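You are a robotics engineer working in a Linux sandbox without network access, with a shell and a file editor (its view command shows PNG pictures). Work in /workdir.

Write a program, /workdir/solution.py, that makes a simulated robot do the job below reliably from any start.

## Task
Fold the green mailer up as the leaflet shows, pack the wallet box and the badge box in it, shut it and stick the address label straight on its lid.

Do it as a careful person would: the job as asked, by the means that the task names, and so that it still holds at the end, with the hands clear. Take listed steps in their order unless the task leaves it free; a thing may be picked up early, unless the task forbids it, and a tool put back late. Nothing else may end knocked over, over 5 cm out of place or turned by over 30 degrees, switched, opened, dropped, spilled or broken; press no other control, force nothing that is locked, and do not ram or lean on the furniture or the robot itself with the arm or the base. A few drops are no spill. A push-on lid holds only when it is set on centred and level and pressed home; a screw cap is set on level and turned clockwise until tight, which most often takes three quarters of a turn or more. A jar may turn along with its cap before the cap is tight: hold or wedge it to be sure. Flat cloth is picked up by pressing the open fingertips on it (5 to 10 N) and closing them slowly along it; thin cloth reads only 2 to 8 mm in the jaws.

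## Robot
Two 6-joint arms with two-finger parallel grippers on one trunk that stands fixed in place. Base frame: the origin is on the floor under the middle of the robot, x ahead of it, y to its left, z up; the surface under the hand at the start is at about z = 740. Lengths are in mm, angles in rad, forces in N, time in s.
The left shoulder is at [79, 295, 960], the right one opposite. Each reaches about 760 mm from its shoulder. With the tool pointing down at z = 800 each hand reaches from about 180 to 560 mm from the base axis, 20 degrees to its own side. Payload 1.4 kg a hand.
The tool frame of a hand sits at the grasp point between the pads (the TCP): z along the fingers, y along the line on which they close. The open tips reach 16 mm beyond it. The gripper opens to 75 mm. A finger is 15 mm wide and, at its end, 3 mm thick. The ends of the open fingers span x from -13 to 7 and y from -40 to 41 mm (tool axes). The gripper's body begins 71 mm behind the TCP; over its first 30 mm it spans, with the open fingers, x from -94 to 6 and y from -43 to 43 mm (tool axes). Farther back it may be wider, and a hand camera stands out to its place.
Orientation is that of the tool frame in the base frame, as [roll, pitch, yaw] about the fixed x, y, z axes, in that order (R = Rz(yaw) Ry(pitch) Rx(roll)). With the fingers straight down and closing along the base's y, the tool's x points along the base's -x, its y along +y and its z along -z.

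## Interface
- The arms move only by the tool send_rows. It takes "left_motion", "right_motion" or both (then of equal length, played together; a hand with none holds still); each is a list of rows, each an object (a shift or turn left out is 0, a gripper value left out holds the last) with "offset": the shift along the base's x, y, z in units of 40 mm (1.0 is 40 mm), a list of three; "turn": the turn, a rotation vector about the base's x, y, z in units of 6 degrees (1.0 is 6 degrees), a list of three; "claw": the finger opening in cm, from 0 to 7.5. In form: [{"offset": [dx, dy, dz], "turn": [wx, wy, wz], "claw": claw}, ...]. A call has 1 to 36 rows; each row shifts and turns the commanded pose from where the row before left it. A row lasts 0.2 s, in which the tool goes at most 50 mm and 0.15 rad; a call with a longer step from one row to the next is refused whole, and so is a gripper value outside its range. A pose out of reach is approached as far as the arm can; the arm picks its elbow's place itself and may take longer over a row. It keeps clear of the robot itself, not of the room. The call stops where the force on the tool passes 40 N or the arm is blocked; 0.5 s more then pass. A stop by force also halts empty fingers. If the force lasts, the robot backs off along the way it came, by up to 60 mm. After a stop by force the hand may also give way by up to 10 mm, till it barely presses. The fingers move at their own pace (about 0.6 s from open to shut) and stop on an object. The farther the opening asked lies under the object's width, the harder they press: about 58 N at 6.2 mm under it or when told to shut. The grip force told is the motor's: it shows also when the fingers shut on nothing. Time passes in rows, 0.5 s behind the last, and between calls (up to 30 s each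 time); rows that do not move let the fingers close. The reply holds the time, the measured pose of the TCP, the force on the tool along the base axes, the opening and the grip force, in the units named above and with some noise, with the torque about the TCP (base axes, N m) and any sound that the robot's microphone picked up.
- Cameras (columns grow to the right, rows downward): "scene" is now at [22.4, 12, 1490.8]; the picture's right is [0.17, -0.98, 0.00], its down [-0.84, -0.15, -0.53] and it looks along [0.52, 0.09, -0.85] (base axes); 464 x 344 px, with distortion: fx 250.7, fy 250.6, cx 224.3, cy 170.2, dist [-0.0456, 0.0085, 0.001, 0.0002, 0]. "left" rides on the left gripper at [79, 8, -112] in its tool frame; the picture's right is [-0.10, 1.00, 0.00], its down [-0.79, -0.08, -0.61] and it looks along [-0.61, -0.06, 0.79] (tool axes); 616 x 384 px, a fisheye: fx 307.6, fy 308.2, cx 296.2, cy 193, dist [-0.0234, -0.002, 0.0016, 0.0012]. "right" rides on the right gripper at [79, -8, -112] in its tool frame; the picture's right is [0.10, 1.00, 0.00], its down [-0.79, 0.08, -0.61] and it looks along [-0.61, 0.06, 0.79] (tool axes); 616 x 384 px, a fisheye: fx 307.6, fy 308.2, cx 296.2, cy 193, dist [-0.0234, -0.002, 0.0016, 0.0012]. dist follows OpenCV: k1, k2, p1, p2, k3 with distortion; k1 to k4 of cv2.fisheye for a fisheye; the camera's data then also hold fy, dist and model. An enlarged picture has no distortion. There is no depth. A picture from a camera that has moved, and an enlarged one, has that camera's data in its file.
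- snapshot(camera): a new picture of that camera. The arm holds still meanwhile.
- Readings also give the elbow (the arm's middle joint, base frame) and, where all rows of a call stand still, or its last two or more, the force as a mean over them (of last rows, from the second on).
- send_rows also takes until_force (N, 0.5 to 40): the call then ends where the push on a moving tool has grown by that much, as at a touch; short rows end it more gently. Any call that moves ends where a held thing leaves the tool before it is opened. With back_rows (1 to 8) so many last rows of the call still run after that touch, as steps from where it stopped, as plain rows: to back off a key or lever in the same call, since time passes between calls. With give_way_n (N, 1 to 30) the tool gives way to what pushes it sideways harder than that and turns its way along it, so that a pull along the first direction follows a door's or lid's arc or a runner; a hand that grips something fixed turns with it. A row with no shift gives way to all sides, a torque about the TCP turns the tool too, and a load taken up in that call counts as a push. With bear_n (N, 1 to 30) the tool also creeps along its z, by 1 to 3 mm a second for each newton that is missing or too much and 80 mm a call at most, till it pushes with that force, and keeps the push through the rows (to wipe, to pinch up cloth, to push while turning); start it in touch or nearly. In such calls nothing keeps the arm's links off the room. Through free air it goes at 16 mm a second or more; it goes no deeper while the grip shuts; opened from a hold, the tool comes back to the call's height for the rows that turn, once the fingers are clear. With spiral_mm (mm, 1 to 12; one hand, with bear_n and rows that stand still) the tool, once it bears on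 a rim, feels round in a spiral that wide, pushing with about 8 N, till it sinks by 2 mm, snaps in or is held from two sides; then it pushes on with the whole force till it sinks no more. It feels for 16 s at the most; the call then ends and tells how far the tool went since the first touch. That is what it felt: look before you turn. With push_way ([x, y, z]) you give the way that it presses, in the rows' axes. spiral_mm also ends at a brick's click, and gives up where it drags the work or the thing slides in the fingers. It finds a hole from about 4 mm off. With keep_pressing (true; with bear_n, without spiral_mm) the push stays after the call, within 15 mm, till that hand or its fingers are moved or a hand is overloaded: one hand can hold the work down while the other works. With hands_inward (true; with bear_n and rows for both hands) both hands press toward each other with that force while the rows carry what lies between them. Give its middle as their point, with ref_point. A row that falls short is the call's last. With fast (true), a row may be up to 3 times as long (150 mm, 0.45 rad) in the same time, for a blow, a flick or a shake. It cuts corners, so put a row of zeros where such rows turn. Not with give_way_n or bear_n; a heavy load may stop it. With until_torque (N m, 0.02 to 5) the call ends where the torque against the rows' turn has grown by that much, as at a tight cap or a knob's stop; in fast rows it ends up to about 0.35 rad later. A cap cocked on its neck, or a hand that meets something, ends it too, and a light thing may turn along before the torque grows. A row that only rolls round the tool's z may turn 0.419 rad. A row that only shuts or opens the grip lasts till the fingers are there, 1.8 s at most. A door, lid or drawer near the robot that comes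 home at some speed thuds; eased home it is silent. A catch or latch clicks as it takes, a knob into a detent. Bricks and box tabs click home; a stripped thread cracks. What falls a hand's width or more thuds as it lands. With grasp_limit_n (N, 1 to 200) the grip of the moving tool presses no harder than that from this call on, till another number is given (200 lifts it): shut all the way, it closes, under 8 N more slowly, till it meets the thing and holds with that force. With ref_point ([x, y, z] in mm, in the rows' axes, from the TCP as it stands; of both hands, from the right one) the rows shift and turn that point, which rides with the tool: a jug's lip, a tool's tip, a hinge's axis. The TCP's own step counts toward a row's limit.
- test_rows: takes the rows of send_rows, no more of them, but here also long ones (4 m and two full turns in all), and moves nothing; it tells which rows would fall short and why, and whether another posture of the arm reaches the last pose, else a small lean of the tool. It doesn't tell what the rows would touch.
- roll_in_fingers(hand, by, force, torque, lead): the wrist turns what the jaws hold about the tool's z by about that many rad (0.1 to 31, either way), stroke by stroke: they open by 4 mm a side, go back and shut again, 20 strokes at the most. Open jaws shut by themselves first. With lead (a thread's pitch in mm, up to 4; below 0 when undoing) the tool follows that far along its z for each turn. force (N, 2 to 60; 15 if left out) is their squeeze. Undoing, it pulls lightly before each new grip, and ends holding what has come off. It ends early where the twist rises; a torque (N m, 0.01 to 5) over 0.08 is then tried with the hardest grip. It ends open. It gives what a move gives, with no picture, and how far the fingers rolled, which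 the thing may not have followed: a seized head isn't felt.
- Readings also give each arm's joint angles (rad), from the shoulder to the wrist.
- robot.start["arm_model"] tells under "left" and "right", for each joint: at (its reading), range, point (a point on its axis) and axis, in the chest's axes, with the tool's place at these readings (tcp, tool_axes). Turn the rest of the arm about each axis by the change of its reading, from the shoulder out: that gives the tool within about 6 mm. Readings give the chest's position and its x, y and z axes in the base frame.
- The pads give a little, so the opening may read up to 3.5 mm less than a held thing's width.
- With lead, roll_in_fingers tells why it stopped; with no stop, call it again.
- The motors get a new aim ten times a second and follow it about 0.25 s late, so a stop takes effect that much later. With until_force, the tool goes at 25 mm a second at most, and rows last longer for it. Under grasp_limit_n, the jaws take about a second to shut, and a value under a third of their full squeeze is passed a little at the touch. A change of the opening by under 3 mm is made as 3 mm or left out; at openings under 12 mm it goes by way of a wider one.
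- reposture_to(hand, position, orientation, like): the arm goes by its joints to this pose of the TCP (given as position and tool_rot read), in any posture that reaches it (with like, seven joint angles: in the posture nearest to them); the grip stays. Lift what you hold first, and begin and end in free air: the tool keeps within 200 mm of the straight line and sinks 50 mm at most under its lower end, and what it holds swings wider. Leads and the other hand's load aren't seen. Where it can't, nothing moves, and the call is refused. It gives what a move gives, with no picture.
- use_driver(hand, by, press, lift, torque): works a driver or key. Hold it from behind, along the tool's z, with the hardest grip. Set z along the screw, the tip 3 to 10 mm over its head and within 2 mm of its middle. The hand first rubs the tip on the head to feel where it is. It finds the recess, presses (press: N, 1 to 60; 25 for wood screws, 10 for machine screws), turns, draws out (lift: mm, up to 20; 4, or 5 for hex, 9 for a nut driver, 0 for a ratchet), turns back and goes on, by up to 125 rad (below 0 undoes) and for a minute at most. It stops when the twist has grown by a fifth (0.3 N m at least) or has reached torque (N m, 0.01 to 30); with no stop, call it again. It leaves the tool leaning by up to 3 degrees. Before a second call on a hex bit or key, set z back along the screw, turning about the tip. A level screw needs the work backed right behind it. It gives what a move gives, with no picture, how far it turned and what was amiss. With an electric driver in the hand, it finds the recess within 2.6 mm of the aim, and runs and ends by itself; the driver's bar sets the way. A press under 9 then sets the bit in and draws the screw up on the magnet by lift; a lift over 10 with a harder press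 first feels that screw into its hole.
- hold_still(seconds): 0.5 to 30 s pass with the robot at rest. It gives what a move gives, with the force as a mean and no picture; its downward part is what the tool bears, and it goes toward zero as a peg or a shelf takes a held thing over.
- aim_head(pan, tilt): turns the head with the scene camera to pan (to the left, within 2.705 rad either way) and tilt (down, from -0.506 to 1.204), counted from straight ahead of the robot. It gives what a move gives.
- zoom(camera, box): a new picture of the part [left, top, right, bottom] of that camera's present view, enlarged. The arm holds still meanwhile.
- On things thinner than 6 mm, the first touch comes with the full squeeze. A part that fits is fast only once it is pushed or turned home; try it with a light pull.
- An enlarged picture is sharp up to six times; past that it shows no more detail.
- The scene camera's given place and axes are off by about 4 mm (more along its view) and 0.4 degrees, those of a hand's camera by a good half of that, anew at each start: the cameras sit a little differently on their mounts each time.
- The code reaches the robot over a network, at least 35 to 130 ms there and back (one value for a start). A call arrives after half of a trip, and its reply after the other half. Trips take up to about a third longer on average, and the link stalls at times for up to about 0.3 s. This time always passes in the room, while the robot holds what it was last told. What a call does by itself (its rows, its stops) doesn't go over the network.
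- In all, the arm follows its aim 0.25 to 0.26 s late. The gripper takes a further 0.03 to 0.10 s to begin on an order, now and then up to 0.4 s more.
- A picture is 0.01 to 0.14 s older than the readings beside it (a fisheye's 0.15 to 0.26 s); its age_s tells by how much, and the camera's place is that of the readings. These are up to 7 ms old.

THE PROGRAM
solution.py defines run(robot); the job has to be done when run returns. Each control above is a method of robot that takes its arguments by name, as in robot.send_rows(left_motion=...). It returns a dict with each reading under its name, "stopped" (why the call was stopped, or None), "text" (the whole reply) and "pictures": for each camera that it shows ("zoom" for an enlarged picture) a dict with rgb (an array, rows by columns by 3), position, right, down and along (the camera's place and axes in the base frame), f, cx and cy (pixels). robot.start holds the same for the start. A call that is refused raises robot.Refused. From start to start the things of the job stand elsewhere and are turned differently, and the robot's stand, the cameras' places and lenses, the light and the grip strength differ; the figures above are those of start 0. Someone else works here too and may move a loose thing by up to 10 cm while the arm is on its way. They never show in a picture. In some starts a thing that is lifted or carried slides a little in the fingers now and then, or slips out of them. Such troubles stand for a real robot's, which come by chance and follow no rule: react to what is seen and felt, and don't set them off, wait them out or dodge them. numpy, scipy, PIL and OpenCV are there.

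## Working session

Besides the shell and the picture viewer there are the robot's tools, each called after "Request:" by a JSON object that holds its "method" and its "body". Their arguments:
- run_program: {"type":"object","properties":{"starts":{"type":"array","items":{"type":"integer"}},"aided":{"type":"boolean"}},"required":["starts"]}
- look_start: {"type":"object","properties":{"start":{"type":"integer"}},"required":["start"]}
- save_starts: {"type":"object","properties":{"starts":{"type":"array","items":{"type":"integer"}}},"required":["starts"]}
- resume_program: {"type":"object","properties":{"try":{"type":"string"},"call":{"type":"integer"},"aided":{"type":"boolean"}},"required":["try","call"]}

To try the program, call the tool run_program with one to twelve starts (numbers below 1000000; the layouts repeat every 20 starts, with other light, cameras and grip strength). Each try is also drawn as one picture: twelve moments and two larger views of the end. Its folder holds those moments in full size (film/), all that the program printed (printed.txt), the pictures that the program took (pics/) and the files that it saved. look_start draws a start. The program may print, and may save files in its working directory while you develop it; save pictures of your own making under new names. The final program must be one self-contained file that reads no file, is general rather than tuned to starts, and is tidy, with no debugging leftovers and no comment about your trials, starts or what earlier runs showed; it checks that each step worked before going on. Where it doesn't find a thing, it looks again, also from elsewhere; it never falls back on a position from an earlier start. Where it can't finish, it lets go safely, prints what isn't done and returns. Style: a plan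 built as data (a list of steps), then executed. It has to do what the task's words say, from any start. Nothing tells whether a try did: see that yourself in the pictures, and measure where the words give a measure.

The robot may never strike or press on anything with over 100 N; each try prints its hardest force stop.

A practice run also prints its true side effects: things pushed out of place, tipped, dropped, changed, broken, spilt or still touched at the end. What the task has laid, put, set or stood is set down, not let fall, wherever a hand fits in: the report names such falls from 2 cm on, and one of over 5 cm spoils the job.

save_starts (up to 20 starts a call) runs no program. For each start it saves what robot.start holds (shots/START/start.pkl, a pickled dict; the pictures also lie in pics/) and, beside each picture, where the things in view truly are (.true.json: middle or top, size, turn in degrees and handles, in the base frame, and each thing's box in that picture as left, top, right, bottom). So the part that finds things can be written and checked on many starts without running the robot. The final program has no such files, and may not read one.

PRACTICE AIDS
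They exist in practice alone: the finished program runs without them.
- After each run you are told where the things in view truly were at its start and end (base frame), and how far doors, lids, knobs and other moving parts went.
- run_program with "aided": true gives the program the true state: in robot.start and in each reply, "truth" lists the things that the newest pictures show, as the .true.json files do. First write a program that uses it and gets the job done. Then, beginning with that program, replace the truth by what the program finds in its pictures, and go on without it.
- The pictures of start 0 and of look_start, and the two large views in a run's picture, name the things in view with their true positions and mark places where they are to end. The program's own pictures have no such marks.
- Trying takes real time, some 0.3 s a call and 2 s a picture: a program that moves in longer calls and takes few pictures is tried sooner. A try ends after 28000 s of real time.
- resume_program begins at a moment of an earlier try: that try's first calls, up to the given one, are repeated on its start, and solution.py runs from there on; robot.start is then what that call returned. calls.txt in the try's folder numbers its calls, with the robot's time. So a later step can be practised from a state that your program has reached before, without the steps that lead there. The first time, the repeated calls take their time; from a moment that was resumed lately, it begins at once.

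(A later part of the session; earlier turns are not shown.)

```bash
cd /workdir; cat dev/a_core.py
```

```text
import copy
import re
from functools import partial
from itertools import product
from typing import NamedTuple

import numpy as np
import cv2
from scipy.sparse.csgraph import dijkstra
from scipy.spatial.distance import cdist
from scipy.spatial.transform import Rotation

SIDES = ("left", "right")
TABLE = 740.0
UP = np.array([0.0, 0.0, 1.0])
TIP = np.array([1.5, 0.0, 16.0])


class Trouble(Exception):
    """A step could not be done or did not work."""


# ---------------------------------------------------------------- poses

def unit(v):
    v = np.asarray(v, float)
    return v / np.linalg.norm(v, axis=-1, keepdims=True)


def spin(axis, angle):
    """Rotation matrices about a unit axis (rad)."""
    x, y, z = axis
    k, angle = np.array([[0, -z, y], [z, 0, -x], [-y, x, 0]]), np.asarray(angle)[..., None, None]
    return np.eye(3) + np.sin(angle) * k + (1 - np.cos(angle)) * (k @ k)


def turn(axis, degrees):
    return spin(unit(axis), np.radians(degrees))


def from_vector(v):
    size = np.linalg.norm(v)
    return spin(np.asarray(v) / size, size) if size > 1e-12 else np.eye(3)


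def to_vector(rot):
    return cv2.Rodrigues(np.ascontiguousarray(rot))[0].ravel() if np.trace(rot) < 2.9 else \
        np.array([rot[2, 1] - rot[1, 2], rot[0, 2] - rot[2, 0], rot[1, 0] - rot[0, 1]]) \
        * (0.5 + (3 - np.trace(rot)) / 12)


def pose(place=(0, 0, 0), rot=np.eye(3)):
    t = np.zeros(np.broadcast_shapes(np.shape(place)[:-1], np.shape(rot)[:-2]) + (4, 4))
    t[..., :3, :3], t[..., :3, 3], t[..., 3, 3] = rot, place, 1
    return t


def holding(rot, own, place):
    """The poses with these rotations that put a point of their own at a place."""
    return pose(place - (rot @ np.asarray(own, float)[..., None])[..., 0], rot)


def about(point, axis, degrees):
    """The motion that turns about a line."""
    return holding(turn(axis, degrees), point, point)


def flat(x, y, yaw, z=TABLE):
    return pose(np.stack(np.broadcast_arrays(x, y, z), -1), turn(UP, yaw))


def yaw_of(t):
    return np.degrees(np.arctan2(t[1, 0], t[0, 0]))


def wrap(degrees, period=360.0):
    return (degrees + period / 2) % period - period / 2


def inv(t):
    return holding(np.swapaxes(t[..., :3, :3], -1, -2), t[..., :3, 3], 0)


def carry(t, points):
    points = np.asarray(points, float)
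    shift = t[..., :3, 3] if points.ndim == 1 or t.ndim == 2 else t[..., None, :3, 3]
    return points @ np.swapaxes(t[..., :3, :3], -1, -2) + shift


def gap(a, b):
    """Shift and turn that take pose a to pose b."""
    return np.r_[b[:3, 3] - a[:3, 3], to_vector(b[:3, :3] @ a[:3, :3].T)]


def nudged(t, d):
    return pose(t[:3, 3] + d[:3], from_vector(d[3:]) @ t[:3, :3])


def pointing(along=-UP, face=(-1, 0, 0)):
    """Tool rotations from the way the fingers point and the way the camera side faces."""
    z = unit(along)
    x = unit(face - (face * z).sum(-1, keepdims=True) * z)
    return np.stack(np.broadcast_arrays(x, np.cross(z, x), z), -1)


def hand(tip, along=-UP, face=(-1, 0, 0)):
    return holding(pointing(along, face), TIP, tip)


def raised(t, height):
    return pose((0, 0, height)) @ t


# ---------------------------------------------------------------- one arm

class Arm:
    """Kinematics of one arm, with what is known of its joint errors and friction."""

    JOINTS = [0, 1, 3, 4, 5, 6]
    LINKS, CRANK, WRIST = (20.0, 264.0, 252.14, 74.1), np.radians(13.77), np.array([-44.0, 0.0, -166.3])
    STIFFNESS = np.array([80, 80, 80, 10, 10, 10]) * 1000.0
    PLAY = np.radians([0.23, 0.13, 0.14, 0.15, 0.16, 0.27])
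    DROOP = np.radians([0, 0, 0, 0.28, 0.12, 0.08])
    # The errors: joint offsets (6), the foot's shift and turn (6), the camera mount's (6), the amount of play.
    USUAL = np.r_[np.zeros(18), 1.0]
    SPREAD = np.r_[np.radians([0.8, 0.8, 0.8, 2.5, 1.5, 3]), 4, 4, 2.5, np.radians([0.45, 0.45, 0.01]),
                   [1.0] * 3, np.radians([0.15] * 3), 0.35]

    def __init__(self, start, side):
        model, chest = start["arm_model"][side], np.array(start["chest position"])
        self.side = side
        self.sign = 1 if side == "left" else -1
        self.zero = np.array(model["at"])[self.JOINTS]
        self.limits = np.array(model["range"])[self.JOINTS]
        self.points = np.array(model["point"])[self.JOINTS] + chest
        self.axes = np.array([unit(a) for a in np.array(model["axis"])[self.JOINTS]])
        self.home = pose(model["tcp"] + chest, Rotation.from_matrix(np.transpose(model["tool_axes"])).as_matrix())
        joints = self.chain(np.zeros(6))[1]
        self.shoulder = np.r_[joints[0, :2], joints[1, 2]]
        self.errors = self.USUAL.copy()
        self.lag = np.radians([[0.35, 0.85, 0.75, 0.8, 0.65, 0.4]] * 2)
        self.way = np.zeros(6)
        self.command, self.adrift, self.trail, self.shunned = None, False, [], []
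        self.read(start)
        self.restart()
        self.mount = inv(self.reading) @ View(start["pictures"][side]).pose

    def read(self, reply):
        rot = Rotation.from_euler("xyz", reply[self.side + "_tool_rot"]).as_matrix()
        self.reading = pose(reply[self.side + "_position"], rot)
        self.q = self.solve(self.reading)[0]
        self.command = self.reading if self.command is None else self.command
        self.wound = self.solve(self.command)[0] - self.q
        self.slack = np.tanh(self.wound / (0.6 * self.lag.mean(0)))
        self.width = reply[self.side + "_width"]
        self.posture = list(reply[self.side + "_joint angles"])
        self.felt = np.array(reply[self.side + "_contact_force"])

    def chain(self, q):
        """The tool's pose, and a point and the direction of each joint's axis."""
        rot, shift = np.eye(3), np.zeros(3)
        points, axes = np.empty((6, 3)), np.empty((6, 3))
        for i in range(6):
            points[i], axes[i] = rot @ self.points[i] + shift, rot @ self.axes[i]
            rot = rot @ spin(self.axes[i], q[i] - self.zero[i])
            shift = points[i] - rot @ self.points[i]
        return pose(shift, rot) @ self.home, points, axes

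    def solve(self, target):
        """Joint angles for tool poses, and how far (rad) they stay from their ends."""
        x, z = target[..., :3, 0], target[..., :3, 2]
        wrist = carry(target, self.WRIST) - self.shoulder
        heading = np.arctan2(wrist[..., 1], wrist[..., 0])
        out = np.stack([np.cos(heading), np.sin(heading), 0 * heading], -1)
        pitch = np.arctan2((z * out).sum(-1), z[..., 2]) % (2 * np.pi)
        swing = np.arccos(np.clip(self.sign * (z * np.cross(out, UP)).sum(-1), -1, 1))
        under = np.cos(pitch)[..., None] * out - np.sin(pitch)[..., None] * UP
        roll = np.arctan2(self.sign * (x * np.cross(under, z)).sum(-1), (x * under).sum(-1))
        offset, upper, fore, last = self.LINKS
        r = np.hypot(wrist[..., 0], wrist[..., 1]) - offset - last * np.sin(pitch)
        h = wrist[..., 2] - last * np.cos(pitch)
        bend = np.arccos(np.clip((r * r + h * h - upper**2 - fore**2) / (2 * upper * fore), -1, 1))
        lean = np.arctan2(r, h) - np.arctan2(fore * np.sin(bend), upper + fore * np.cos(bend))
        q = np.stack([-self.sign * heading, lean, bend + self.CRANK, pitch - lean - bend - self.CRANK, swing, roll], -1)
        return q, np.minimum(np.minimum(q - self.limits[:, 0], self.limits[:, 1] - q).min(-1), 1.21 - np.abs(bend - 1.51))

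    def forward(self, q):
        """Tool poses for joint angles, and the places of shoulder, elbow, knuckle, wrist and wrist motor."""
        out = np.stack([np.cos(q[..., 0]), -self.sign * np.sin(q[..., 0]), 0 * q[..., 0]], -1)

        def link(pitch):
            return np.sin(pitch)[..., None] * out + np.cos(pitch)[..., None] * UP

        pitch, swing, roll = q[..., 1:4].sum(-1), q[..., 4:5], self.sign * q[..., 5:6]
        under = link(pitch + np.pi / 2)
        steps = [out, link(q[..., 1]), link(q[..., 1] + q[..., 2] - self.CRANK), link(pitch), under]
        joints = self.shoulder + np.cumsum(np.stack(steps, -2) * np.r_[self.LINKS, -55][:, None], -2)
        z = np.sin(swing) * link(pitch) + self.sign * np.cos(swing) * np.cross(out, UP)
        rot = pointing(z, np.cos(roll) * under + np.sin(roll) * np.cross(under, z))
        return holding(rot, self.WRIST, joints[..., 3, :]), joints

    def weight(self, q):
        """Rough gravity torque on each joint (N m)."""
        tool, points, axes = self.chain(q)
        masses = np.array([1.3, 1.0, 0.45, 0.4, 0.7])[:, None]
        middles = np.vstack([(points[1:4] + points[2:5]) / 2, points[5], carry(tool, (-35, 0, -95))])
        levers = [((middles[max(j - 1, 0):] - points[j]) * masses[max(j - 1, 0):]).sum(0) for j in range(6)]
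        return (axes * np.cross(levers, (0, 0, -0.00981))).sum(1)

    def true_joints(self, q, slack, errors):
        return q + errors[:6] + self.DROOP * np.tanh(self.weight(q) / 0.1) - errors[18] * self.PLAY * slack

    def foot(self, errors):
        """The motion from where the arm is said to be mounted to where it is."""
        return nudged(pose(self.points[0]), errors[6:12]) @ pose(-self.points[0])

    def true_tool(self, q, slack, errors):
        return self.foot(errors) @ self.chain(self.true_joints(q, slack, errors))[0]

    def tool(self):
        """Where the tool truly is."""
        return self.true_tool(self.q, self.slack, self.errors)

    def tip(self):
        return carry(self.tool(), TIP)

    def lens(self, errors=None):
        """The camera's pose in the tool frame."""
        return nudged(self.mount, (self.errors if errors is None else errors)[12:18])

    def miss(self):
        """From where the fingertips are to where they are wanted."""
        return carry(self.aim, TIP) - self.tip()

    def push(self):
        """The force that the fingertips exert, from how far the joints are wound up."""
        wound = self.wound - np.clip(self.wound, -self.lag[0], self.lag[1]) * 0.9
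        tool, points, axes = self.chain(self.q)
        levers = np.cross(axes, carry(tool, TIP) - points)
        return np.linalg.lstsq(levers / self.STIFFNESS[:, None], wound, rcond=None)[0]

    def order(self, target, force):
        """The command that takes the tool to a true pose, allowing for friction, play and a wanted push."""
        q = self.solve(inv(self.foot(self.errors)) @ target)[0]
        self.way = np.clip(self.way + (q - self.aim_q) / np.radians(0.15), -1, 1)
        self.aim, self.aim_q, self.wanted = target, q, force
        wind = self.way * np.where(self.way > 0, self.lag[1], self.lag[0]) + self.load
        tool, points, axes = self.chain(q)
        wind += np.cross(axes, carry(tool, TIP) - points) @ force / self.STIFFNESS
        motors = 2 * q - self.true_joints(q, np.tanh(wind / (0.6 * self.lag.mean(0))), self.errors) + wind
        return self.chain(np.clip(motors, self.limits[:, 0] + 0.02, self.limits[:, 1] - 0.02))[0]

    def row(self, command, claw):
        """The row that leads toward a command."""
        step = gap(self.command, command)
        step /= max(1, np.linalg.norm(step[:3]) / 49, np.linalg.norm(step[3:]) / 0.148)
        self.command = nudged(self.command, step)
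        self.trail.append(self.command)
        row = {"offset": (step[:3] / 40).tolist(), "turn": (np.degrees(step[3:]) / 6).tolist()}
        return row if claw is None else row | {"claw": claw / 10}

    def fall_short(self, row, lack):
        """A call has ended in a row, short of its end by so many mm and degrees."""
        back = gap(self.trail[row], self.trail[row - 1])
        sizes = np.array([np.linalg.norm(back[:3]), np.degrees(np.linalg.norm(back[3:]))])
        self.command = nudged(self.trail[row], back * min(1, sizes @ lack / (sizes @ sizes + 1e-9)))
        self.adrift = True

    def learn_friction(self):
        """After a move through free air: note how far each joint trails."""
        trail = self.wound - self.load
        for j in np.flatnonzero(np.abs(self.way) == 1):
            k = int(self.way[j] > 0)
            self.lag[k, j] += 0.3 * (np.clip(trail[j] * self.way[j], 0, 0.03) - self.lag[k, j])

    def restart(self):
        """Plan on from where the tool is."""
        self.aim_q = self.true_joints(self.q, self.slack, self.errors)
        self.aim = self.tool()
        self.load, self.wanted, self.claw = np.zeros(6), np.zeros(3), self.width


# ---------------------------------------------------------------- pictures

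class View:
    """A picture with its camera."""

    def __init__(self, picture):
        self.rgb = np.asarray(picture["rgb"])
        axes = np.column_stack([picture["right"], picture["down"], picture["along"]])
        self.pose = pose(picture["position"], Rotation.from_matrix(axes).as_matrix())
        self.focal = np.array([picture["f"], picture.get("fy", picture["f"])], float)
        self.centre = np.array([picture["cx"], picture["cy"]], float)
        self.model, self.dist = picture.get("model"), picture.get("dist")
        self.hidden = np.zeros(self.rgb.shape[:2], np.uint8)

    def project(self, points, camera=None):
        q = carry(inv(self.pose if camera is None else camera), points)
        d = self.dist
        if self.model == "fisheye":
            r = np.hypot(q[..., 0], q[..., 1]) + 1e-9
            t = np.minimum(np.arctan2(r, q[..., 2]), 1.6)
            xy = q[..., :2] * (t * (1 + d[0] * t**2 + d[1] * t**4 + d[2] * t**6 + d[3] * t**8) / r)[..., None]
        else:
            xy = q[..., :2] / np.maximum(q[..., 2:], 1.0)
            if self.model == "radial":
                x, y = xy[..., 0], xy[..., 1]
                r2 = x * x + y * y
                k = 1 + d[0] * r2 + d[1] * r2**2 + d[4] * r2**3
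                xy = np.stack([x * k + 2 * d[2] * x * y + d[3] * (r2 + 2 * x * x),
                               y * k + d[2] * (r2 + 2 * y * y) + 2 * d[3] * x * y], -1)
        return xy * self.focal + self.centre

    def colours(self, blur=0.7):
        """The picture as floats, with what the hands hide blanked out."""
        image = cv2.GaussianBlur(self.rgb.astype(np.float32), (0, 0), blur)
        image[self.hidden > 0] = np.nan
        return image

    def from_above(self, frame, xs, ys, z=0.0):
        """The picture laid out on a plane of a frame; rows follow ys and columns xs."""
        x, y = np.meshgrid(xs, ys)
        return sample(self.colours(), self.project(carry(frame, np.stack([x, y, 0 * x + z], -1))))


def sample(image, at):
    at = np.clip(at, -9, 9999).astype(np.float32)
    return cv2.remap(image, at[..., 0], at[..., 1], cv2.INTER_LINEAR,
                     borderMode=cv2.BORDER_CONSTANT, borderValue=(np.nan,) * 4)


def greenness(image):
    return (image[..., 1] - image[..., 0]) / (image.sum(-1) + 30)


# ---------------------------------------------------------------- both arms

class Mark(NamedTuple):
    """A tool pose to go to, with the opening and the push wanted there and the least rows to take."""
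    tool: np.ndarray
    claw: float = None
    force: tuple = (0, 0, 0)
    rows: int = 1
    gradual: bool = False


class Rig:
    """Moves the arms along true poses and takes pictures."""

    def __init__(self, robot):
        self.robot = robot
        self.arms = {side: Arm(robot.start, side) for side in SIDES}
        self.heard = ""
        self.head_error, self.pan = np.eye(4), None

    def note(self, reply):
        for arm in self.arms.values():
            if arm.side + "_position" in reply:
                arm.read(reply)
        self.heard += "".join(line for line in reply["text"].lower().splitlines() if "click" in line)
        return reply

    def orders_for(self, paths, step):
        """For each row of some paths: each arm's command and opening with what it aims at, and the mark headed for."""
        orders, heading_for = {side: [] for side in paths}, []
        for index, marks in enumerate(zip(*paths.values())):
            legs = [(self.arms[side], mark) for side, mark in zip(paths, marks)]
            shifts = [gap(arm.aim @ pose(TIP), mark.tool @ pose(TIP)) for arm, mark in legs]
            count = max(max(np.linalg.norm(d[:3]) / step, np.linalg.norm(d[3:]) / min(0.11, step / 150), mark.rows)
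                        for d, (_, mark) in zip(shifts, legs))
            shares = np.linspace(0, 1, int(np.ceil(count)) + 1)[1:]
            heading_for += [index] * len(shares)
            for d, (arm, mark) in zip(shifts, legs):
                tip, force, claw = arm.aim @ pose(TIP), arm.wanted, arm.claw
                for share in shares:
                    command = arm.order(nudged(tip, d * share) @ pose(-TIP), force + (mark.force - force) * share)
                    if mark.claw is not None:
                        arm.claw = claw + (mark.claw - claw) * (share if mark.gradual else 1)
                    orders[arm.side].append((command, None if mark.claw is None else arm.claw,
                                             arm.aim, arm.aim_q, arm.wanted))
        return orders, heading_for

    def move(self, paths, step=30.0, slips=0, **options):
        """Take each named hand through its marks, at most step mm a row; the hands reach their marks together.

        A call ends where something slides out of the jaws; so many slips are part of the move, which then goes on.
        It also goes on after rows that fall short by little."""
        paths = {side: [mark if isinstance(mark, Mark) else Mark(mark) for mark in path]
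                 for side, path in paths.items()}
        for side, path in paths.items():
            if self.arms[side].solve(np.array([mark.tool for mark in path]))[1].min() < -0.25:
                raise Trouble(f"the {side} hand can't reach that far")
        (orders, heading_for), sent = self.orders_for(paths, step), 0
        while sent < len(heading_for):
            motions = {}
            for arm in (self.arms[side] for side in paths):
                arm.trail = [arm.command]
                motions[arm.side + "_motion"] = [arm.row(*order[:2]) for order in orders[arm.side][sent:sent + 36]]
            reply = self.note(self.robot.send_rows(**motions, **options))
            if reply["stopped"]:
                holds = {side: Mark(arm.aim, force=arm.wanted, rows=4) for side, arm in self.arms.items()}
                for arm in self.arms.values():
                    arm.command, arm.adrift = arm.reading, True
                    arm.read(reply)
                    arm.restart()
                slip = re.search(r"row (\d+).*left the tool", reply["stopped"])
                if not (slip and slips):
                    self.give_up(paths, reply["stopped"])
                rest = {side: path[heading_for[sent + int(slip[1]) - 1]:] for side, path in paths.items()}
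                waiting = {side: [hold] * len(next(iter(rest.values()))) for side, hold in holds.items()}
                return self.move(waiting | rest, step, slips - 1, **options)
            short = re.search(r"(left|right) hand out of reach.*?row (\d+).*short by ([\d.]+) mm and ([\d.]+) rad",
                              reply["text"])
            sent += int(short[2]) if short else 36
            if short:
                lack = np.array([float(short[3]), np.degrees(float(short[4]))])
                for side in paths:
                    self.arms[side].fall_short(int(short[2]), lack * (side == short[1]))
                    self.arms[side].read(reply)
                if lack @ (1, 2) > 22 + 2 * np.linalg.norm(self.arms[short[1]].wanted):
                    for arm in (self.arms[side] for side in paths):
                        arm.aim, arm.aim_q, arm.wanted = orders[arm.side][sent - 1][2:]
                    self.give_up(paths, "cut short, with the " + short[0])

    def give_up(self, sides, why):
        """End a move that can't go on, and mark the postures so that another try takes others."""
        for side in sides:
            self.arms[side].shunned.append(self.arms[side].q)
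        raise Trouble("a move was " + why)

    def follow(self, paths, step=9.0, every_way=False, most=4, **options):
        """Push through marks against a load, up to most N harder or softer than they say as a hand trails or leads."""
        more = {side: np.zeros(3) for side in paths}
        for marks in zip(*paths.values()):
            ways = [np.asarray(mark.force) / (np.linalg.norm(mark.force) + 1e-9) for mark in marks]
            heeded = [np.eye(3) if every_way else np.outer(way, way) for way in ways]
            for _ in range(most):
                self.move({side: [mark._replace(force=mark.force + heed @ more[side])]
                           for side, mark, heed in zip(paths, marks, heeded)}, step, **options)
                trails = [heed @ self.arms[side].miss() for side, heed in zip(paths, heeded)]
                for side, heed, trail in zip(paths, heeded, trails):
                    more[side] = heed @ more[side] + 0.13 * trail
                    more[side] /= max(1, np.linalg.norm(more[side]) / most)
                if max(np.linalg.norm(trail) if every_way else trail @ way for trail, way in zip(trails, ways)) < 4:
                    break

    def anchor(self, side):
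        """In free air: a stop leaves the commanded pose unknown, so name one."""
        arm = self.arms[side]
        try:
            reply = self.robot.reposture_to(
                hand=side, position=arm.reading[:3, 3].tolist(), like=arm.posture,
                orientation=Rotation.from_matrix(arm.reading[:3, :3]).as_euler("xyz").tolist())
        except self.robot.Refused:
            return
        arm.command, arm.adrift = arm.reading, False
        self.note(reply)
        arm.restart()

    def wait(self, seconds):
        self.note(self.robot.hold_still(seconds=seconds))

    def settle(self, side, within=1.2, tries=3):
        """In free air: bring the fingertips closer to their aim."""
        arm = self.arms[side]
        for _ in range(tries):
            if np.linalg.norm(arm.miss()) < within:
                break
            short = arm.aim_q - arm.true_joints(arm.q, arm.slack, arm.errors)
            turn_back = (np.abs(short) > np.radians(0.12)) & (short * arm.way <= 0)
            arm.way[turn_back] = np.sign(short[turn_back]) * 0.8
            arm.load = np.where(turn_back, 0, arm.load + short * (short * arm.way > 0))
            self.move({side: [arm.aim]})

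    def aim_head(self, pan):
        if pan != self.pan:
            self.note(self.robot.aim_head(pan=pan, tilt=1.05))
            self.pan = pan

    def look(self, camera):
        view = View(self.note(self.robot.snapshot(camera=camera))["pictures"][camera])
        view.camera, view.told = camera, view.pose
        if camera == "scene":
            view.pose, self.scene = view.pose @ self.head_error, view
        else:
            view.pose = self.arms[camera].tool() @ self.arms[camera].lens()
        return view

    def zoom(self, view, points, margin=6):
        """An enlarged picture of the part of a view that holds the points."""
        at, size = view.project(points), np.array(view.rgb.shape[1::-1], float)
        low, high = at.min(0) - margin, at.max(0) + margin
        half = size * np.clip(((high - low) / size).max(), 1 / 6, 1) / 2
        middle = np.clip((low + high) / 2, half, size - half)
        reply = self.robot.zoom(camera=view.camera, box=np.r_[middle - half, middle + half].tolist())
        close = View(reply["pictures"]["zoom"])
        close.pose = view.pose @ inv(view.told) @ close.pose
        return close
```

```bash
cd /workdir; tail -8 /tmp/mk1.txt; cat tools/tk.py; python3 tools/tk.py 111 2>&1 | cut -c1-220 | head -70
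```

```text
== 399 tuck the flap in t0 cpu128
Trying to tuck the flap in: a move was stopped in row 1 (right hand): force.
== 422 tuck the flap in t0 cpu130
== 461 press the lid home t0 cpu132
== 466 lay the label on the lid t0 cpu132
== 478 smooth the label down t0 cpu134
  DRAG to [395.  70.] -105
DONE
# tuck statistics: python3 tools/tk.py 110 111
import sys,glob,re
for run in sys.argv[1:]:
  for d in sorted(glob.glob(f'/workdir/runs/{run}_start*')):
    S={}; on=False; out=''
    for l in open(d+'/log.txt'):
        if l.startswith('=='):
            if on: print(d[-3:],out)
            on='tuck the flap' in l; out=''; first=True
        m=re.match(r'(\d+) (\w+) ([lr]) (\S+) m(\S+) f(\S+) w(\d+)(.*)',l)
        if m:
            for k,v in re.findall(r'(\w+)=(-?\d+)',m[8]): S[k]=int(v)
            if on and m[2]=='astri': out+=f"{m[3]} W{S.get('LLW')}/{S.get('RLW')} F{S.get('TF')} L{S.get('L')} tip {m[4]} |"; side=m[3]; n=0
            elif on and m[2] in('tuck_','follo') and m[3]==side:
                t=f" w{m[7]}:{S.get('L')}/{S.get('TF')}"
                if not out.endswith(t) and (n<9 or m[2]=='tuck_'): out+=t; n+=1
        if on and 'left the tool' in l: out+=' !'
    if on: print(d[-3:],out)
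500 l W93/94 F76 L46 tip -3,-33,111 | w54:46/103 w38:54/119 w35:54/123 w35:54/119 w35:54/118 w35:55/118 w35:62/116 w35:68/115 w75:91/88
501 l W94/94 F79 L46 tip -2,-33,113 | w57:45/101 w43:55/111 w35:55/122 w35:55/121 w35:51/117 w35:50/110 w35:52/109 w35:57/107 w35:63/104 w75:91/88
502 l W95/100 F68 L47 tip -3,-35,111 | w53:27/110 w50:29/116 w50:29/115 w50:30/114 w50:35/114 w50:40/114 w50:45/114 w75:54/76
502 r W95/100 F69 L46 tip 6,-32,119 | w58:35/101 w50:32/116 w50:31/115 w50:32/115 w51:32/115 w51:37/115 w50:42/115 w50:43/115 w50:47/115 w75:86/51
502 r W97/99 F55 L76 tip 2,-30,118 | w54:76/55 w39:76/55 w36:76/55 w36:77/55 w36:78/55 w36:80/55 w36:85/55 w75:85/52
502 r W96/99 F55 L75 tip 4,-33,114 | w57:75/55 w39:76/55 w36:75/55 w36:78/55 w36:83/55 w36:85/55 w74:86/51
504 r W94/93 F82 L39 tip -3,-26,122 | w55:43/95 w33:55/109 w34:55/106 w34:58/105 w33:58/105 w34:58/105 w33:78/99 w33:80/98 w33:77/100 w75:91/88
505 r W94/92 F65 L50 tip 3,-37,110 | w49:31/116 w36:58/116 w35:58/115 ! w35:52/102 w35:52/101 w35:61/95 w35:65/93 w35:67/92 w35:69/91 w75:85/54
505 r W94/92 F58 L52 tip 4,-37,114 | w57:66/69 w42:75/72 w37:68/79 w34:66/81 w34:67/80 w34:70/79 w34:71/79 w34:78/79 w34:76/79 w75:85/52
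505 l W94/92 F58 L52 tip -3,-31,114 | w45:62/68 w37:65/69 w36:63/69 w36:63/70 w36:63/72 w37:68/73 w37:71/75 w75:86/50
505 r W94/92 F58 L53 tip 5,-38,106 | w57:63/72 w37:72/82 w37:65/94 w37:61/95 w37:61/102 w37:61/97 w35:68/92 w35:64/95 w35:70/86 w75:86/50
506 l W93/93 F74 L45 tip -4,-32,118 | w58:32/103 w47:28/122 w46:29/124 ! w36:71/74 w36:65/81 w36:64/94 w36:64/95 w36:65/95 w36:68/92 w75:85/54
506 l W93/93 F60 L52 tip -3,-34,114 | w46:61/90 w37:69/89 w34:63/95 w34:62/96 w34:59/105 w34:61/100 w34:61/99 w34:62/95 w34:69/91 w75:85/52
506 l W93/93 F60 L53 tip -3,-37,108 | w43:66/74 w36:73/74 w36:69/82 w37:67/86 w37:66/88 w34:64/92 w34:64/88 w34:63/87 w34:62/86 w74:86/49
506 r W93/93 F60 L53 tip 6,-33,113 | w54:59/85 w41:65/91 w35:63/96 w35:59/102 w35:57/107 w35:58/106 w34:60/100 w35:60/100 w35:61/101 w75:85/55
510 r W95/92 F78 L43 tip 1,-29,118 | w53:28/113 w36:47/124 ! w33:50/123 w33:51/121 w34:51/121 w33:56/120 w33:59/119 w34:64/117 w75:91/88
511 l W92/94 F73 L44 tip -1,-31,116 | w55:29/106 w47:25/121 w47:25/120 w47:31/120 w47:35/121 w47:35/120 w47:40/120 w47:41/120 w75:85/54
511 l W92/94 F59 L52 tip -3,-34,113 | w57:54/90 w38:60/99 w37:60/99 w36:60/99 ! w35:53/108 w35:57/109 w35:61/95 w35:62/92 w35:68/91 w75:85/55
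511 l W91/94 F59 L53 tip -1,-32,115 | w48:56/91 w37:64/92 w34:62/95 w34:59/103 w34:57/107 w34:56/117 w34:57/114 w34:59/107 w34:59/105 w75:86/50
511 r W91/94 F59 L53 tip 3,-34,111 | w51:56/93 w35:60/108 w35:59/108 w35:56/109 w35:55/115 w35:56/113 w35:58/108 w35:59/106 w35:61/103 w75:91/88
513 l W95/94 F77 L44 tip -2,-33,115 | w63:38/98 w39:48/120 ! w34:52/121 w34:51/119 w34:57/117 w34:61/117 w34:65/116 w75:91/88
514 l W95/99 F76 L44 tip -5,-27,113 | w42:45/116 w42:51/116 w42:52/116 w42:51/116 w38:51/116 w37:55/116 w36:60/116 w36:65/116 w75:91/88
516 r W94/92 F77 L45 tip 4,-32,115 | w51:30/118 w38:52/125 ! w34:52/131 w34:52/130 w33:52/127 w33:57/125 w33:62/123 w34:66/118 w34:66/117 w75:91/88
518 l W95/98 F78 L45 tip 0,-33,115 | w56:33/109 w51:36/116 w51:42/116 ! w34:85/93 w34:78/98 w34:89/90 w75:91/88
```

```bash
cd /workdir; ls runs | tail -2; grep -n "ON_LID = " solution.py; for s in 500 501 513 514 516 510 504; do echo "-- $s"; awk '/^==/{on=($0~/tuck the flap/)} on&&/ follo /{l=$0} on&&/ tuck_ /{if(l!=""){print l; l=""}}' runs/111_start$s/log.txt | cut -c1-110 | tail -2; done
```

```text
111_start516
111_start518
1012:ON_LID = pose((20, 0, WALL))
-- 500
555 follo l 0,-28,83 m-3,1,-2 f-2,1,-1 w35 L=68 TF=115
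-- 501
513 follo l -6,-25,81 m3,-2,0 f-1,1,0 w35 L=68 TF=114
-- 513
567 follo l -4,-27,84 m0,0,-2 f3,2,-2 w34 L=65 TF=116
-- 514
531 follo l -5,-26,84 m1,-1,-3 f5,4,-3 w36 L=65 RBE=90 RFE=90
-- 516
460 follo r 1,-29,84 m2,2,-3 f-3,2,-3 w34 L=67
-- 510
458 follo r 2,-26,84 m1,-1,-3 f-2,1,-1 w34 L=64 TF=117
-- 504
662 follo r 5,-27,77 m-1,-1,4 f-1,1,-1 w33 L=72 LFE=89 M=[401,7,741]-82 TF=103
```

Request:
{"method": "run_program", "body": {"starts": [602,603,604,605,606,607,608,609,610,611,612,615], "aided": true}}

```text
start 602: the program ran to its end; ended at 2443 s after 687 calls; force stops 0; side effects: none; picture: runs/112_start602/film.png
truly, at the start (base frame, mm): green mailer middle [255.0, -146.0, 741.0], turned -81.0 degrees; wallet box middle [357.0, 123.0, 749.0], turned 59.0 degrees; green mailer inside top [259.0, -146.0, 743.0], turned -81.0 degrees; badge box middle [496.0, 209.0, 748.0], turned -73.0 degrees; address label middle [243.0, -499.0, 815.0], turned -51.0 degrees; green mailer right back ear middle [350.0, -234.0, 741.0], turned to 0.0 degrees (shut 90.0, open 0.0); green mailer right inner wall middle [283.0, -322.0, 741.0], turned to -0.0 degrees (shut 90.0, open 0.0); green mailer right wall top middle [278.0, -290.0, 741.0], turned to -0.0 degrees (shut 90.0, open 0.0); green mailer right lid wing middle [428.0, -212.0, 741.0], turned to 0.0 degrees (shut 90.0, open 0.0); green mailer right outer wall middle [273.0, -258.0, 741.0], turned to -0.0 degrees (shut 90.0, open 0.0); label feeder middle [274.0, -473.0, 777.0], turned -51.0 degrees; green mailer back wall middle [335.0, -133.0, 741.0], turned to -0.0 degrees (shut 90.0, open 0.0); green mailer lid middle [413.0, -120.0, 741.0], turned to -0.0 degrees (shut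 90.0, open 0.0); green mailer right front ear middle [193.0, -260.0, 741.0], turned to -0.0 degrees (shut 90.0, open 0.0); green mailer tuck flap middle [488.0, -108.0, 741.0], turned to -0.0 degrees (shut 90.0, open 0.0); green mailer front wall middle [175.0, -159.0, 741.0], turned to 0.0 degrees (shut 90.0, open 0.0)
truly, at the end (base frame, mm): address label middle [397.0, 89.0, 801.0], turned -85.0 degrees; label feeder middle [274.0, -473.0, 777.0], turned -51.0 degrees; green mailer left wall top middle [383.0, 189.0, 800.0], turned to 94.0 degrees (shut 90.0, open 0.0); green mailer left outer wall middle [383.0, 192.0, 771.0], turned to 89.5 degrees (shut 90.0, open 0.0); green mailer left inner wall middle [384.0, 185.0, 771.0], turned to 85.3 degrees (shut 90.0, open 0.0); green mailer left lid wing middle [386.0, 179.0, 777.0], turned to 94.2 degrees (shut 90.0, open 0.0); green mailer lid middle [395.0, 109.0, 798.0], turned to 91.5 degrees (shut 90.0, open 0.0); green mailer front wall middle [344.0, 102.0, 771.0], turned to 89.3 degrees (shut 90.0, open 0.0); green mailer tuck flap middle [347.0, 102.0, 770.0], turned to 88.1 degrees (shut 90.0, open 0.0); green mailer back wall middle [445.0, 117.0, 771.0], turned to 91.2 degrees (shut 90.0, open 0.0)
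truly, parts that move: green mailer right back ear turns from 90 (shut) to 0 (open) degrees: 0 at the start, -5.8 to 142.8 on the way, 89.5 at the end; green mailer right inner wall turns from 90 (shut) to 0 (open) degrees: -0 at the start, -0.1 to 98.8 on the way, 85.2 at the end; green mailer right wall top turns from 90 (shut) to 0 (open) degrees: -0 at the start, -0.4 to 98.5 on the way, 94.1 at the end; green mailer right lid wing turns from 90 (shut) to 0 (open) degrees: 0 at the start, -19.7 to 164.2 on the way, 97.8 at the end; green mailer right outer wall turns from 90 (shut) to 0 (open) degrees: -0 at the start, -3 to 90.4 on the way, 89.5 at the end; green mailer back wall turns from 90 (shut) to 0 (open) degrees: -0 at the start, -0 to 92.7 on the way, 91.2 at the end; green mailer lid turns from 90 (shut) to 0 (open) degrees: -0 at the start, -2 to 91.5 on the way, 91.5 at the end; green mailer right front ear turns from 90 (shut) to 0 (open) degrees: -0 at the start, -25.6 to 140.9 on the way, 89.4 at the end
Trying to tuck the flap in: the lid doesn't come down.
DONE

start 603: the program ran to its end; ended at 2322 s after 661 calls; force stops 0; side effects: none; picture: runs/112_start603/film.png
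truly, at the start (base frame, mm): green mailer middle [290.0, 157.0, 741.0], turned -114.0 degrees; wallet box middle [346.0, 336.0, 752.0], turned -107.0 degrees; green mailer inside top [294.0, 156.0, 743.0], turned -114.0 degrees; badge box middle [511.0, 352.0, 748.0], turned -122.0 degrees; address label middle [512.0, -269.0, 815.0], turned -122.0 degrees; green mailer left outer wall middle [335.0, 261.0, 741.0], turned to -0.0 degrees (shut 90.0, open 0.0); green mailer right wall top middle [231.0, 24.0, 741.0], turned to 0.0 degrees (shut 90.0, open 0.0); green mailer right back ear middle [322.0, 31.0, 741.0], turned to 0.0 degrees (shut 90.0, open 0.0); green mailer right inner wall middle [219.0, -6.0, 741.0], turned to 0.0 degrees (shut 90.0, open 0.0); green mailer right outer wall middle [245.0, 54.0, 741.0], turned to 0.0 degrees (shut 90.0, open 0.0); green mailer left front ear middle [258.0, 283.0, 742.0], turned to -0.0 degrees (shut 90.0, open 0.0); green mailer left wall top middle [349.0, 291.0, 741.0], turned to -0.0 degrees (shut 90.0, open 0.0); green mailer left inner wall middle [361.0, 320.0, 741.0], turned to -0.0 degrees (shut 90.0, open 0.0); green mailer left back ear middle [404.0, 219.0, 741.0], turned to 0.0 degrees (shut 90.0, open 0.0); green mailer front wall middle [216.0, 190.0, 742.0], turned to 0.0 degrees (shut 90.0, open 0.0); green mailer right lid wing middle [400.0, 7.0, 741.0], turned to 0.0 degrees (shut 90.0, open 0.0)
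truly, at the end (base frame, mm): green mailer middle [383.0, -104.0, 741.0], turned -81.0 degrees; wallet box middle [390.0, -104.0, 752.0], turned 98.0 degrees; green mailer inside top [387.0, -103.0, 743.0], turned -81.0 degrees; badge box middle [389.0, -100.0, 769.0], turned 97.0 degrees; address label middle [512.0, -269.0, 815.0], turned -122.0 degrees; green mailer right wall top middle [395.0, -183.0, 800.0], turned to 94.7 degrees (shut 90.0, open 0.0); green mailer right lid wing middle [391.0, -174.0, 812.0], turned to 95.0 degrees (shut 90.0, open 0.0); green mailer right outer wall middle [396.0, -186.0, 771.0], turned to 89.6 degrees (shut 90.0, open 0.0); green mailer right inner wall middle [395.0, -179.0, 771.0], turned to 84.6 degrees (shut 90.0, open 0.0); green mailer tuck flap middle [327.0, -113.0, 860.0], turned to 30.0 degrees (shut 90.0, open 0.0); hanger bar middle [375.0, -696.0, 746.0], turned 180.0 degrees; label feeder middle [546.0, -291.0, 777.0], turned -122.0 degrees; green mailer lid middle [392.0, -102.0, 829.0], turned to 54.0 degrees (shut 90.0, open 0.0); green mailer front wall middle [332.0, -112.0, 771.0], turned to 90.6 degrees (shut 90.0, open 0.0); green mailer back wall middle [433.0, -96.0, 771.0], turned to 90.8 degrees (shut 90.0, open 0.0)
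truly, parts that move: green mailer left outer wall turns from 90 (shut) to 0 (open) degrees: -0 at the start, -0.1 to 92.7 on the way, 89.6 at the end; green mailer right wall top turns from 90 (shut) to 0 (open) degrees: 0 at the start, -0.4 to 99 on the way, 94.7 at the end; green mailer right back ear turns from 90 (shut) to 0 (open) degrees: 0 at the start, 0 to 148.1 on the way, 89.5 at the end; green mailer right inner wall turns from 90 (shut) to 0 (open) degrees: 0 at the start, -0.7 to 97.2 on the way, 84.6 at the end; green mailer right outer wall turns from 90 (shut) to 0 (open) degrees: 0 at the start, -2.3 to 90.4 on the way, 89.6 at the end; green mailer left front ear turns from 90 (shut) to 0 (open) degrees: -0 at the start, -18.4 to 132 on the way, 89.4 at the end; green mailer left wall top turns from 90 (shut) to 0 (open) degrees: -0 at the start, -0.5 to 95 on the way, 94 at the end; green mailer left inner wall turns from 90 (shut) to 0 (open) degrees: -0 at the start, -0.7 to 110.1 on the way, 85.3 at the end
Trying to pack the wallet box: the wallet box isn't where it was.
STOPPED 4 tries to tuck the flap in have failed

start 604: the program ran to its end; ended at 2469 s after 709 calls; force stops 0; side effects: none; picture: runs/112_start604/film.png
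truly, at the start (base frame, mm): green mailer middle [284.0, 62.0, 742.0], turned -70.0 degrees; wallet box middle [232.0, 290.0, 751.0], turned -177.0 degrees; green mailer inside top [287.0, 64.0, 743.0], turned -70.0 degrees; badge box middle [345.0, 283.0, 748.0], turned -5.0 degrees; address label middle [368.0, -330.0, 815.0], turned -119.0 degrees; green mailer right wall top middle [334.0, -75.0, 742.0], turned to -0.0 degrees (shut 90.0, open 0.0); green mailer right inner wall middle [345.0, -105.0, 742.0], turned to -0.0 degrees (shut 90.0, open 0.0); green mailer right outer wall middle [322.0, -44.0, 742.0], turned to -0.0 degrees (shut 90.0, open 0.0); green mailer right front ear middle [244.0, -61.0, 742.0], turned to -0.0 degrees (shut 90.0, open 0.0); green mailer left back ear middle [323.0, 186.0, 741.0], turned to 0.0 degrees (shut 90.0, open 0.0); green mailer left lid wing middle [403.0, 205.0, 741.0], turned to 0.0 degrees (shut 90.0, open 0.0); green mailer right back ear middle [394.0, -7.0, 741.0], turned to 0.0 degrees (shut 90.0, open 0.0); green mailer left inner wall middle [223.0, 229.0, 742.0], turned to -0.0 degrees (shut 90.0, open 0.0); green mailer left wall top middle [234.0, 199.0, 742.0], turned to -0.0 degrees (shut 90.0, open 0.0); green mailer left outer wall middle [245.0, 168.0, 742.0], turned to 0.0 degrees (shut 90.0, open 0.0); green mailer front wall middle [208.0, 35.0, 742.0], turned to -0.0 degrees (shut 90.0, open 0.0)
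truly, at the end (base frame, mm): green mailer middle [382.0, 56.0, 741.0], turned -79.0 degrees; wallet box middle [392.0, 60.0, 752.0], turned 101.0 degrees; badge box middle [393.0, 58.0, 769.0], turned -79.0 degrees; address label middle [368.0, -330.0, 815.0], turned -119.0 degrees; label feeder middle [403.0, -350.0, 777.0], turned -119.0 degrees; green mailer left lid wing middle [370.0, 125.0, 824.0], turned to 94.0 degrees (shut 90.0, open 0.0); green mailer left wall top middle [367.0, 134.0, 800.0], turned to 94.4 degrees (shut 90.0, open 0.0); green mailer left outer wall middle [366.0, 138.0, 771.0], turned to 89.5 degrees (shut 90.0, open 0.0); green mailer left inner wall middle [367.0, 131.0, 771.0], turned to 84.9 degrees (shut 90.0, open 0.0); hanger bar middle [375.0, -746.0, 746.0], turned 180.0 degrees; green mailer tuck flap middle [344.0, 49.0, 864.0], turned to 73.8 degrees (shut 90.0, open 0.0); green mailer lid middle [399.0, 59.0, 838.0], turned to 41.6 degrees (shut 90.0, open 0.0)
truly, parts that move: green mailer right wall top turns from 90 (shut) to 0 (open) degrees: -0 at the start, -0.5 to 98.4 on the way, 94.1 at the end; green mailer right inner wall turns from 90 (shut) to 0 (open) degrees: -0 at the start, -0 to 98 on the way, 85.2 at the end; green mailer right outer wall turns from 90 (shut) to 0 (open) degrees: -0 at the start, -0.3 to 90.4 on the way, 89.5 at the end; green mailer right front ear turns from 90 (shut) to 0 (open) degrees: -0 at the start, -7.9 to 142.1 on the way, 89.4 at the end; green mailer left back ear turns from 90 (shut) to 0 (open) degrees: 0 at the start, -5.8 to 132.2 on the way, 89.4 at the end; green mailer left lid wing turns from 90 (shut) to 0 (open) degrees: 0 at the start, -23.3 to 157.5 on the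 way, 94 at the end; green mailer right back ear turns from 90 (shut) to 0 (open) degrees: 0 at the start, -5.8 to 139.4 on the way, 89.4 at the end; green mailer left inner wall turns from 90 (shut) to 0 (open) degrees: -0 at the start, -0.8 to 97.6 on the way, 84.9 at the end
Trying to tuck the flap in: the lid doesn't come down.
Trying to tuck the flap in: the lid doesn't come down.
Trying to tuck the flap in: the lid doesn't come down.
Trying to tuck the flap in: the lid doesn't come down.
STOPPED 4 tries to tuck the flap in have failed

start 605: the program ran to its end; ended at 2340 s after 676 calls; force stops 2, the hardest at 40 N; side effects: none; picture: runs/112_start605/film.png
truly, at the start (base frame, mm): green mailer middle [334.0, 62.0, 741.0], turned -57.0 degrees; wallet box middle [323.0, 293.0, 749.0], turned 141.0 degrees; green mailer inside top [338.0, 64.0, 743.0], turned -57.0 degrees; badge box middle [627.0, 306.0, 748.0], turned -71.0 degrees; address label middle [329.0, -351.0, 815.0], turned -79.0 degrees; green mailer left back ear middle [346.0, 191.0, 741.0], turned to 0.0 degrees (shut 90.0, open 0.0); green mailer left outer wall middle [274.0, 158.0, 741.0], turned to -0.0 degrees (shut 90.0, open 0.0); green mailer left lid wing middle [420.0, 227.0, 741.0], turned to 0.0 degrees (shut 90.0, open 0.0); green mailer left wall top middle [256.0, 185.0, 741.0], turned to -0.0 degrees (shut 90.0, open 0.0); green mailer left inner wall middle [239.0, 212.0, 741.0], turned to -0.0 degrees (shut 90.0, open 0.0); green mailer back wall middle [403.0, 106.0, 741.0], turned to -0.0 degrees (shut 90.0, open 0.0); green mailer right front ear middle [322.0, -67.0, 741.0], turned to -0.0 degrees (shut 90.0, open 0.0); green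 mailer front wall middle [266.0, 19.0, 741.0], turned to 0.0 degrees (shut 90.0, open 0.0); green mailer lid middle [470.0, 149.0, 741.0], turned to -0.0 degrees (shut 90.0, open 0.0); green mailer left front ear middle [212.0, 106.0, 741.0], turned to -0.0 degrees (shut 90.0, open 0.0); green mailer right outer wall middle [395.0, -33.0, 741.0], turned to -0.0 degrees (shut 90.0, open 0.0)
truly, at the end (base frame, mm): address label middle [482.0, 47.0, 800.0], turned -99.0 degrees; label feeder middle [369.0, -343.0, 777.0], turned -80.0 degrees; hanger bar middle [425.0, -746.0, 746.0], turned 180.0 degrees; green mailer left wall top middle [497.0, 144.0, 800.0], turned to 92.8 degrees (shut 90.0, open 0.0); green mailer left outer wall middle [498.0, 147.0, 771.0], turned to 89.5 degrees (shut 90.0, open 0.0); green mailer left inner wall middle [496.0, 140.0, 771.0], turned to 86.5 degrees (shut 90.0, open 0.0); green mailer left lid wing middle [497.0, 134.0, 777.0], turned to 93.4 degrees (shut 90.0, open 0.0)
truly, parts that move: green mailer left back ear turns from 90 (shut) to 0 (open) degrees: 0 at the start, -6 to 133.8 on the way, 89.5 at the end; green mailer left outer wall turns from 90 (shut) to 0 (open) degrees: -0 at the start, -0.1 to 90.4 on the way, 89.5 at the end; green mailer left lid wing turns from 90 (shut) to 0 (open) degrees: 0 at the start, -29.8 to 156.3 on the way, 93.4 at the end; green mailer left wall top turns from 90 (shut) to 0 (open) degrees: -0 at the start, -0 to 97.9 on the way, 92.8 at the end; green mailer left inner wall turns from 90 (shut) to 0 (open) degrees: -0 at the start, -0.6 to 101.5 on the way, 86.5 at the end; green mailer back wall turns from 90 (shut) to 0 (open) degrees: -0 at the start, -0 to 92.7 on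 the way, 91.2 at the end; green mailer right front ear turns from 90 (shut) to 0 (open) degrees: -0 at the start, -6.7 to 148.6 on the way, 89.4 at the end; green mailer front wall turns from 90 (shut) to 0 (open) degrees: 0 at the start, 0 to 139.6 on the way, 89.3 at the end
Trying to slide the badge box aside: the badge box isn't where it was.
Trying to crease the front wall: a move was stopped in row 14 (left hand): the force on the tool passed its limit at 40 N (the readings are from after
Trying to close the left side: a move was stopped in row 2 (right hand): the force on the tool passed its limit at 40 N (the readings are from after t
Trying to bend the lid down: a wing stands on its side wall.
Trying to tuck the flap in: the lid doesn't come down.
DONE

start 606: the program ran to its end; ended at 2176 s after 613 calls; force stops 0; side effects: none; picture: runs/112_start606/film.png
truly, at the start (base frame, mm): green mailer middle [367.0, -3.0, 741.0], turned -54.0 degrees; wallet box middle [578.0, 182.0, 751.0], turned -16.0 degrees; green mailer inside top [370.0, -1.0, 743.0], turned -54.0 degrees; badge box middle [296.0, 269.0, 748.0], turned -9.0 degrees; address label middle [499.0, -291.0, 815.0], turned -106.0 degrees; green mailer right front ear middle [363.0, -133.0, 741.0], turned to -0.0 degrees (shut 90.0, open 0.0); green mailer front wall middle [302.0, -50.0, 741.0], turned to 0.0 degrees (shut 90.0, open 0.0); green mailer left back ear middle [371.0, 127.0, 741.0], turned to 0.0 degrees (shut 90.0, open 0.0); green mailer left inner wall middle [263.0, 141.0, 742.0], turned to -0.0 degrees (shut 90.0, open 0.0); green mailer left lid wing middle [442.0, 167.0, 742.0], turned to 0.0 degrees (shut 90.0, open 0.0); green mailer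 left wall top middle [282.0, 115.0, 742.0], turned to -0.0 degrees (shut 90.0, open 0.0); green mailer left outer wall middle [301.0, 88.0, 741.0], turned to 0.0 degrees (shut 90.0, open 0.0); green mailer right outer wall middle [434.0, -94.0, 741.0], turned to -0.0 degrees (shut 90.0, open 0.0); green mailer right wall top middle [453.0, -121.0, 742.0], turned to -0.0 degrees (shut 90.0, open 0.0); green mailer right inner wall middle [472.0, -147.0, 741.0], turned to -0.0 degrees (shut 90.0, open 0.0); green mailer left front ear middle [243.0, 33.0, 741.0], turned to -0.0 degrees (shut 90.0, open 0.0)
truly, at the end (base frame, mm): address label middle [412.0, -13.0, 800.0], turned -94.0 degrees; label feeder middle [538.0, -302.0, 777.0], turned -106.0 degrees; green mailer left wall top middle [423.0, 89.0, 800.0], turned to 94.6 degrees (shut 90.0, open 0.0); green mailer left outer wall middle [423.0, 92.0, 771.0], turned to 89.6 degrees (shut 90.0, open 0.0); green mailer right wall top middle [411.0, -71.0, 800.0], turned to 94.1 degrees (shut 90.0, open 0.0); green mailer left inner wall middle [422.0, 85.0, 771.0], turned to 84.7 degrees (shut 90.0, open 0.0); green mailer left lid wing middle [423.0, 80.0, 777.0], turned to 91.9 degrees (shut 90.0, open 0.0); hanger bar middle [425.0, -796.0, 746.0], turned 180.0 degrees
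truly, parts that move: green mailer right front ear turns from 90 (shut) to 0 (open) degrees: -0 at the start, -30.6 to 142.4 on the way, 89.4 at the end; green mailer front wall turns from 90 (shut) to 0 (open) degrees: 0 at the start, 0 to 140.3 on the way, 89.3 at the end; green mailer left back ear turns from 90 (shut) to 0 (open) degrees: 0 at the start, -5.7 to 133.7 on the way, 89.5 at the end; green mailer left inner wall turns from 90 (shut) to 0 (open) degrees: -0 at the start, -1 to 108.8 on the way, 84.7 at the end; green mailer left lid wing turns from 90 (shut) to 0 (open) degrees: 0 at the start, -29.8 to 155.5 on the way, 91.9 at the end; green mailer left wall top turns from 90 (shut) to 0 (open) degrees: -0 at the start, -0.5 to 99.4 on the way, 94.6 at the end; green mailer left outer wall turns from 90 (shut) to 0 (open) degrees: 0 at the start, -2.2 to 90.9 on the way, 89.6 at the end; green mailer right outer wall turns from 90 (shut) to 0 (open) degrees: -0 at the start, -0.4 to 90.4 on the way, 89.6 at the end
DONE

start 607: the program ran to its end; ended at 2116 s after 604 calls; force stops 0; side effects: none; picture: runs/112_start607/film.png
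truly, at the start (base frame, mm): green mailer middle [311.0, 195.0, 741.0], turned -82.0 degrees; wallet box middle [584.0, 301.0, 751.0], turned -42.0 degrees; green mailer inside top [315.0, 196.0, 743.0], turned -82.0 degrees; badge box middle [470.0, 484.0, 748.0], turned 48.0 degrees; address label middle [529.0, -138.0, 815.0], turned -94.0 degrees; green mailer left inner wall middle [285.0, 371.0, 742.0], turned to -0.0 degrees (shut 90.0, open 0.0); green mailer left wall top middle [290.0, 340.0, 741.0], turned to -0.0 degrees (shut 90.0, open 0.0); green mailer right inner wall middle [337.0, 19.0, 742.0], turned to -0.0 degrees (shut 90.0, open 0.0); green mailer right wall top middle [332.0, 51.0, 742.0], turned to -0.0 degrees (shut 90.0, open 0.0); green mailer left outer wall middle [295.0, 307.0, 741.0], turned to 0.0 degrees (shut 90.0, open 0.0); green mailer right front ear middle [247.0, 82.0, 741.0], turned to -0.0 degrees (shut 90.0, open 0.0); green mailer right outer wall middle [327.0, 83.0, 742.0], turned to -0.0 degrees (shut 90.0, open 0.0); green mailer left back ear middle [375.0, 308.0, 741.0], turned to 0.0 degrees (shut 90.0, open 0.0); green mailer left front ear middle [217.0, 285.0, 741.0], turned to 0.0 degrees (shut 90.0, open 0.0); green mailer right back ear middle [404.0, 105.0, 742.0], turned to -0.0 degrees (shut 90.0, open 0.0); green mailer left lid wing middle [456.0, 311.0, 741.0], turned to 0.0 degrees (shut 90.0, open 0.0)
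truly, at the end (base frame, mm): address label middle [458.0, -31.0, 800.0], turned -108.0 degrees; hanger bar middle [425.0, -646.0, 746.0], turned 180.0 degrees; green mailer right wall top middle [445.0, -91.0, 800.0], turned to 94.7 degrees (shut 90.0, open 0.0); green mailer right front ear middle [417.0, -84.0, 770.0], turned to 89.4 degrees (shut 90.0, open 0.0); green mailer right outer wall middle [444.0, -94.0, 771.0], turned to 89.6 degrees (shut 90.0, open 0.0)
truly, parts that move: green mailer left inner wall turns from 90 (shut) to 0 (open) degrees: -0 at the start, -0.6 to 99.4 on the way, 85.3 at the end; green mailer left wall top turns from 90 (shut) to 0 (open) degrees: -0 at the start, -0.6 to 98.5 on the way, 94 at the end; green mailer right inner wall turns from 90 (shut) to 0 (open) degrees: -0 at the start, -0.9 to 98.3 on the way, 84.6 at the end; green mailer right wall top turns from 90 (shut) to 0 (open) degrees: -0 at the start, -0.5 to 98.1 on the way, 94.7 at the end; green mailer left outer wall turns from 90 (shut) to 0 (open) degrees: 0 at the start, -0.1 to 94.4 on the way, 89.6 at the end; green mailer right front ear turns from 90 (shut) to 0 (open) degrees: -0 at the start, -19.9 to 143.1 on the way, 89.4 at the end; green mailer right outer wall turns from 90 (shut) to 0 (open) degrees: -0 at the start, -0.8 to 89.8 on the way, 89.6 at the end; green mailer left back ear turns from 90 (shut) to 0 (open) degrees: 0 at the start, -0.1 to 126.8 on the way, 89.5 at the end
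DONE

start 608: the program ran to its end; ended at 2307 s after 637 calls; force stops 0; side effects: none; picture: runs/112_start608/film.png
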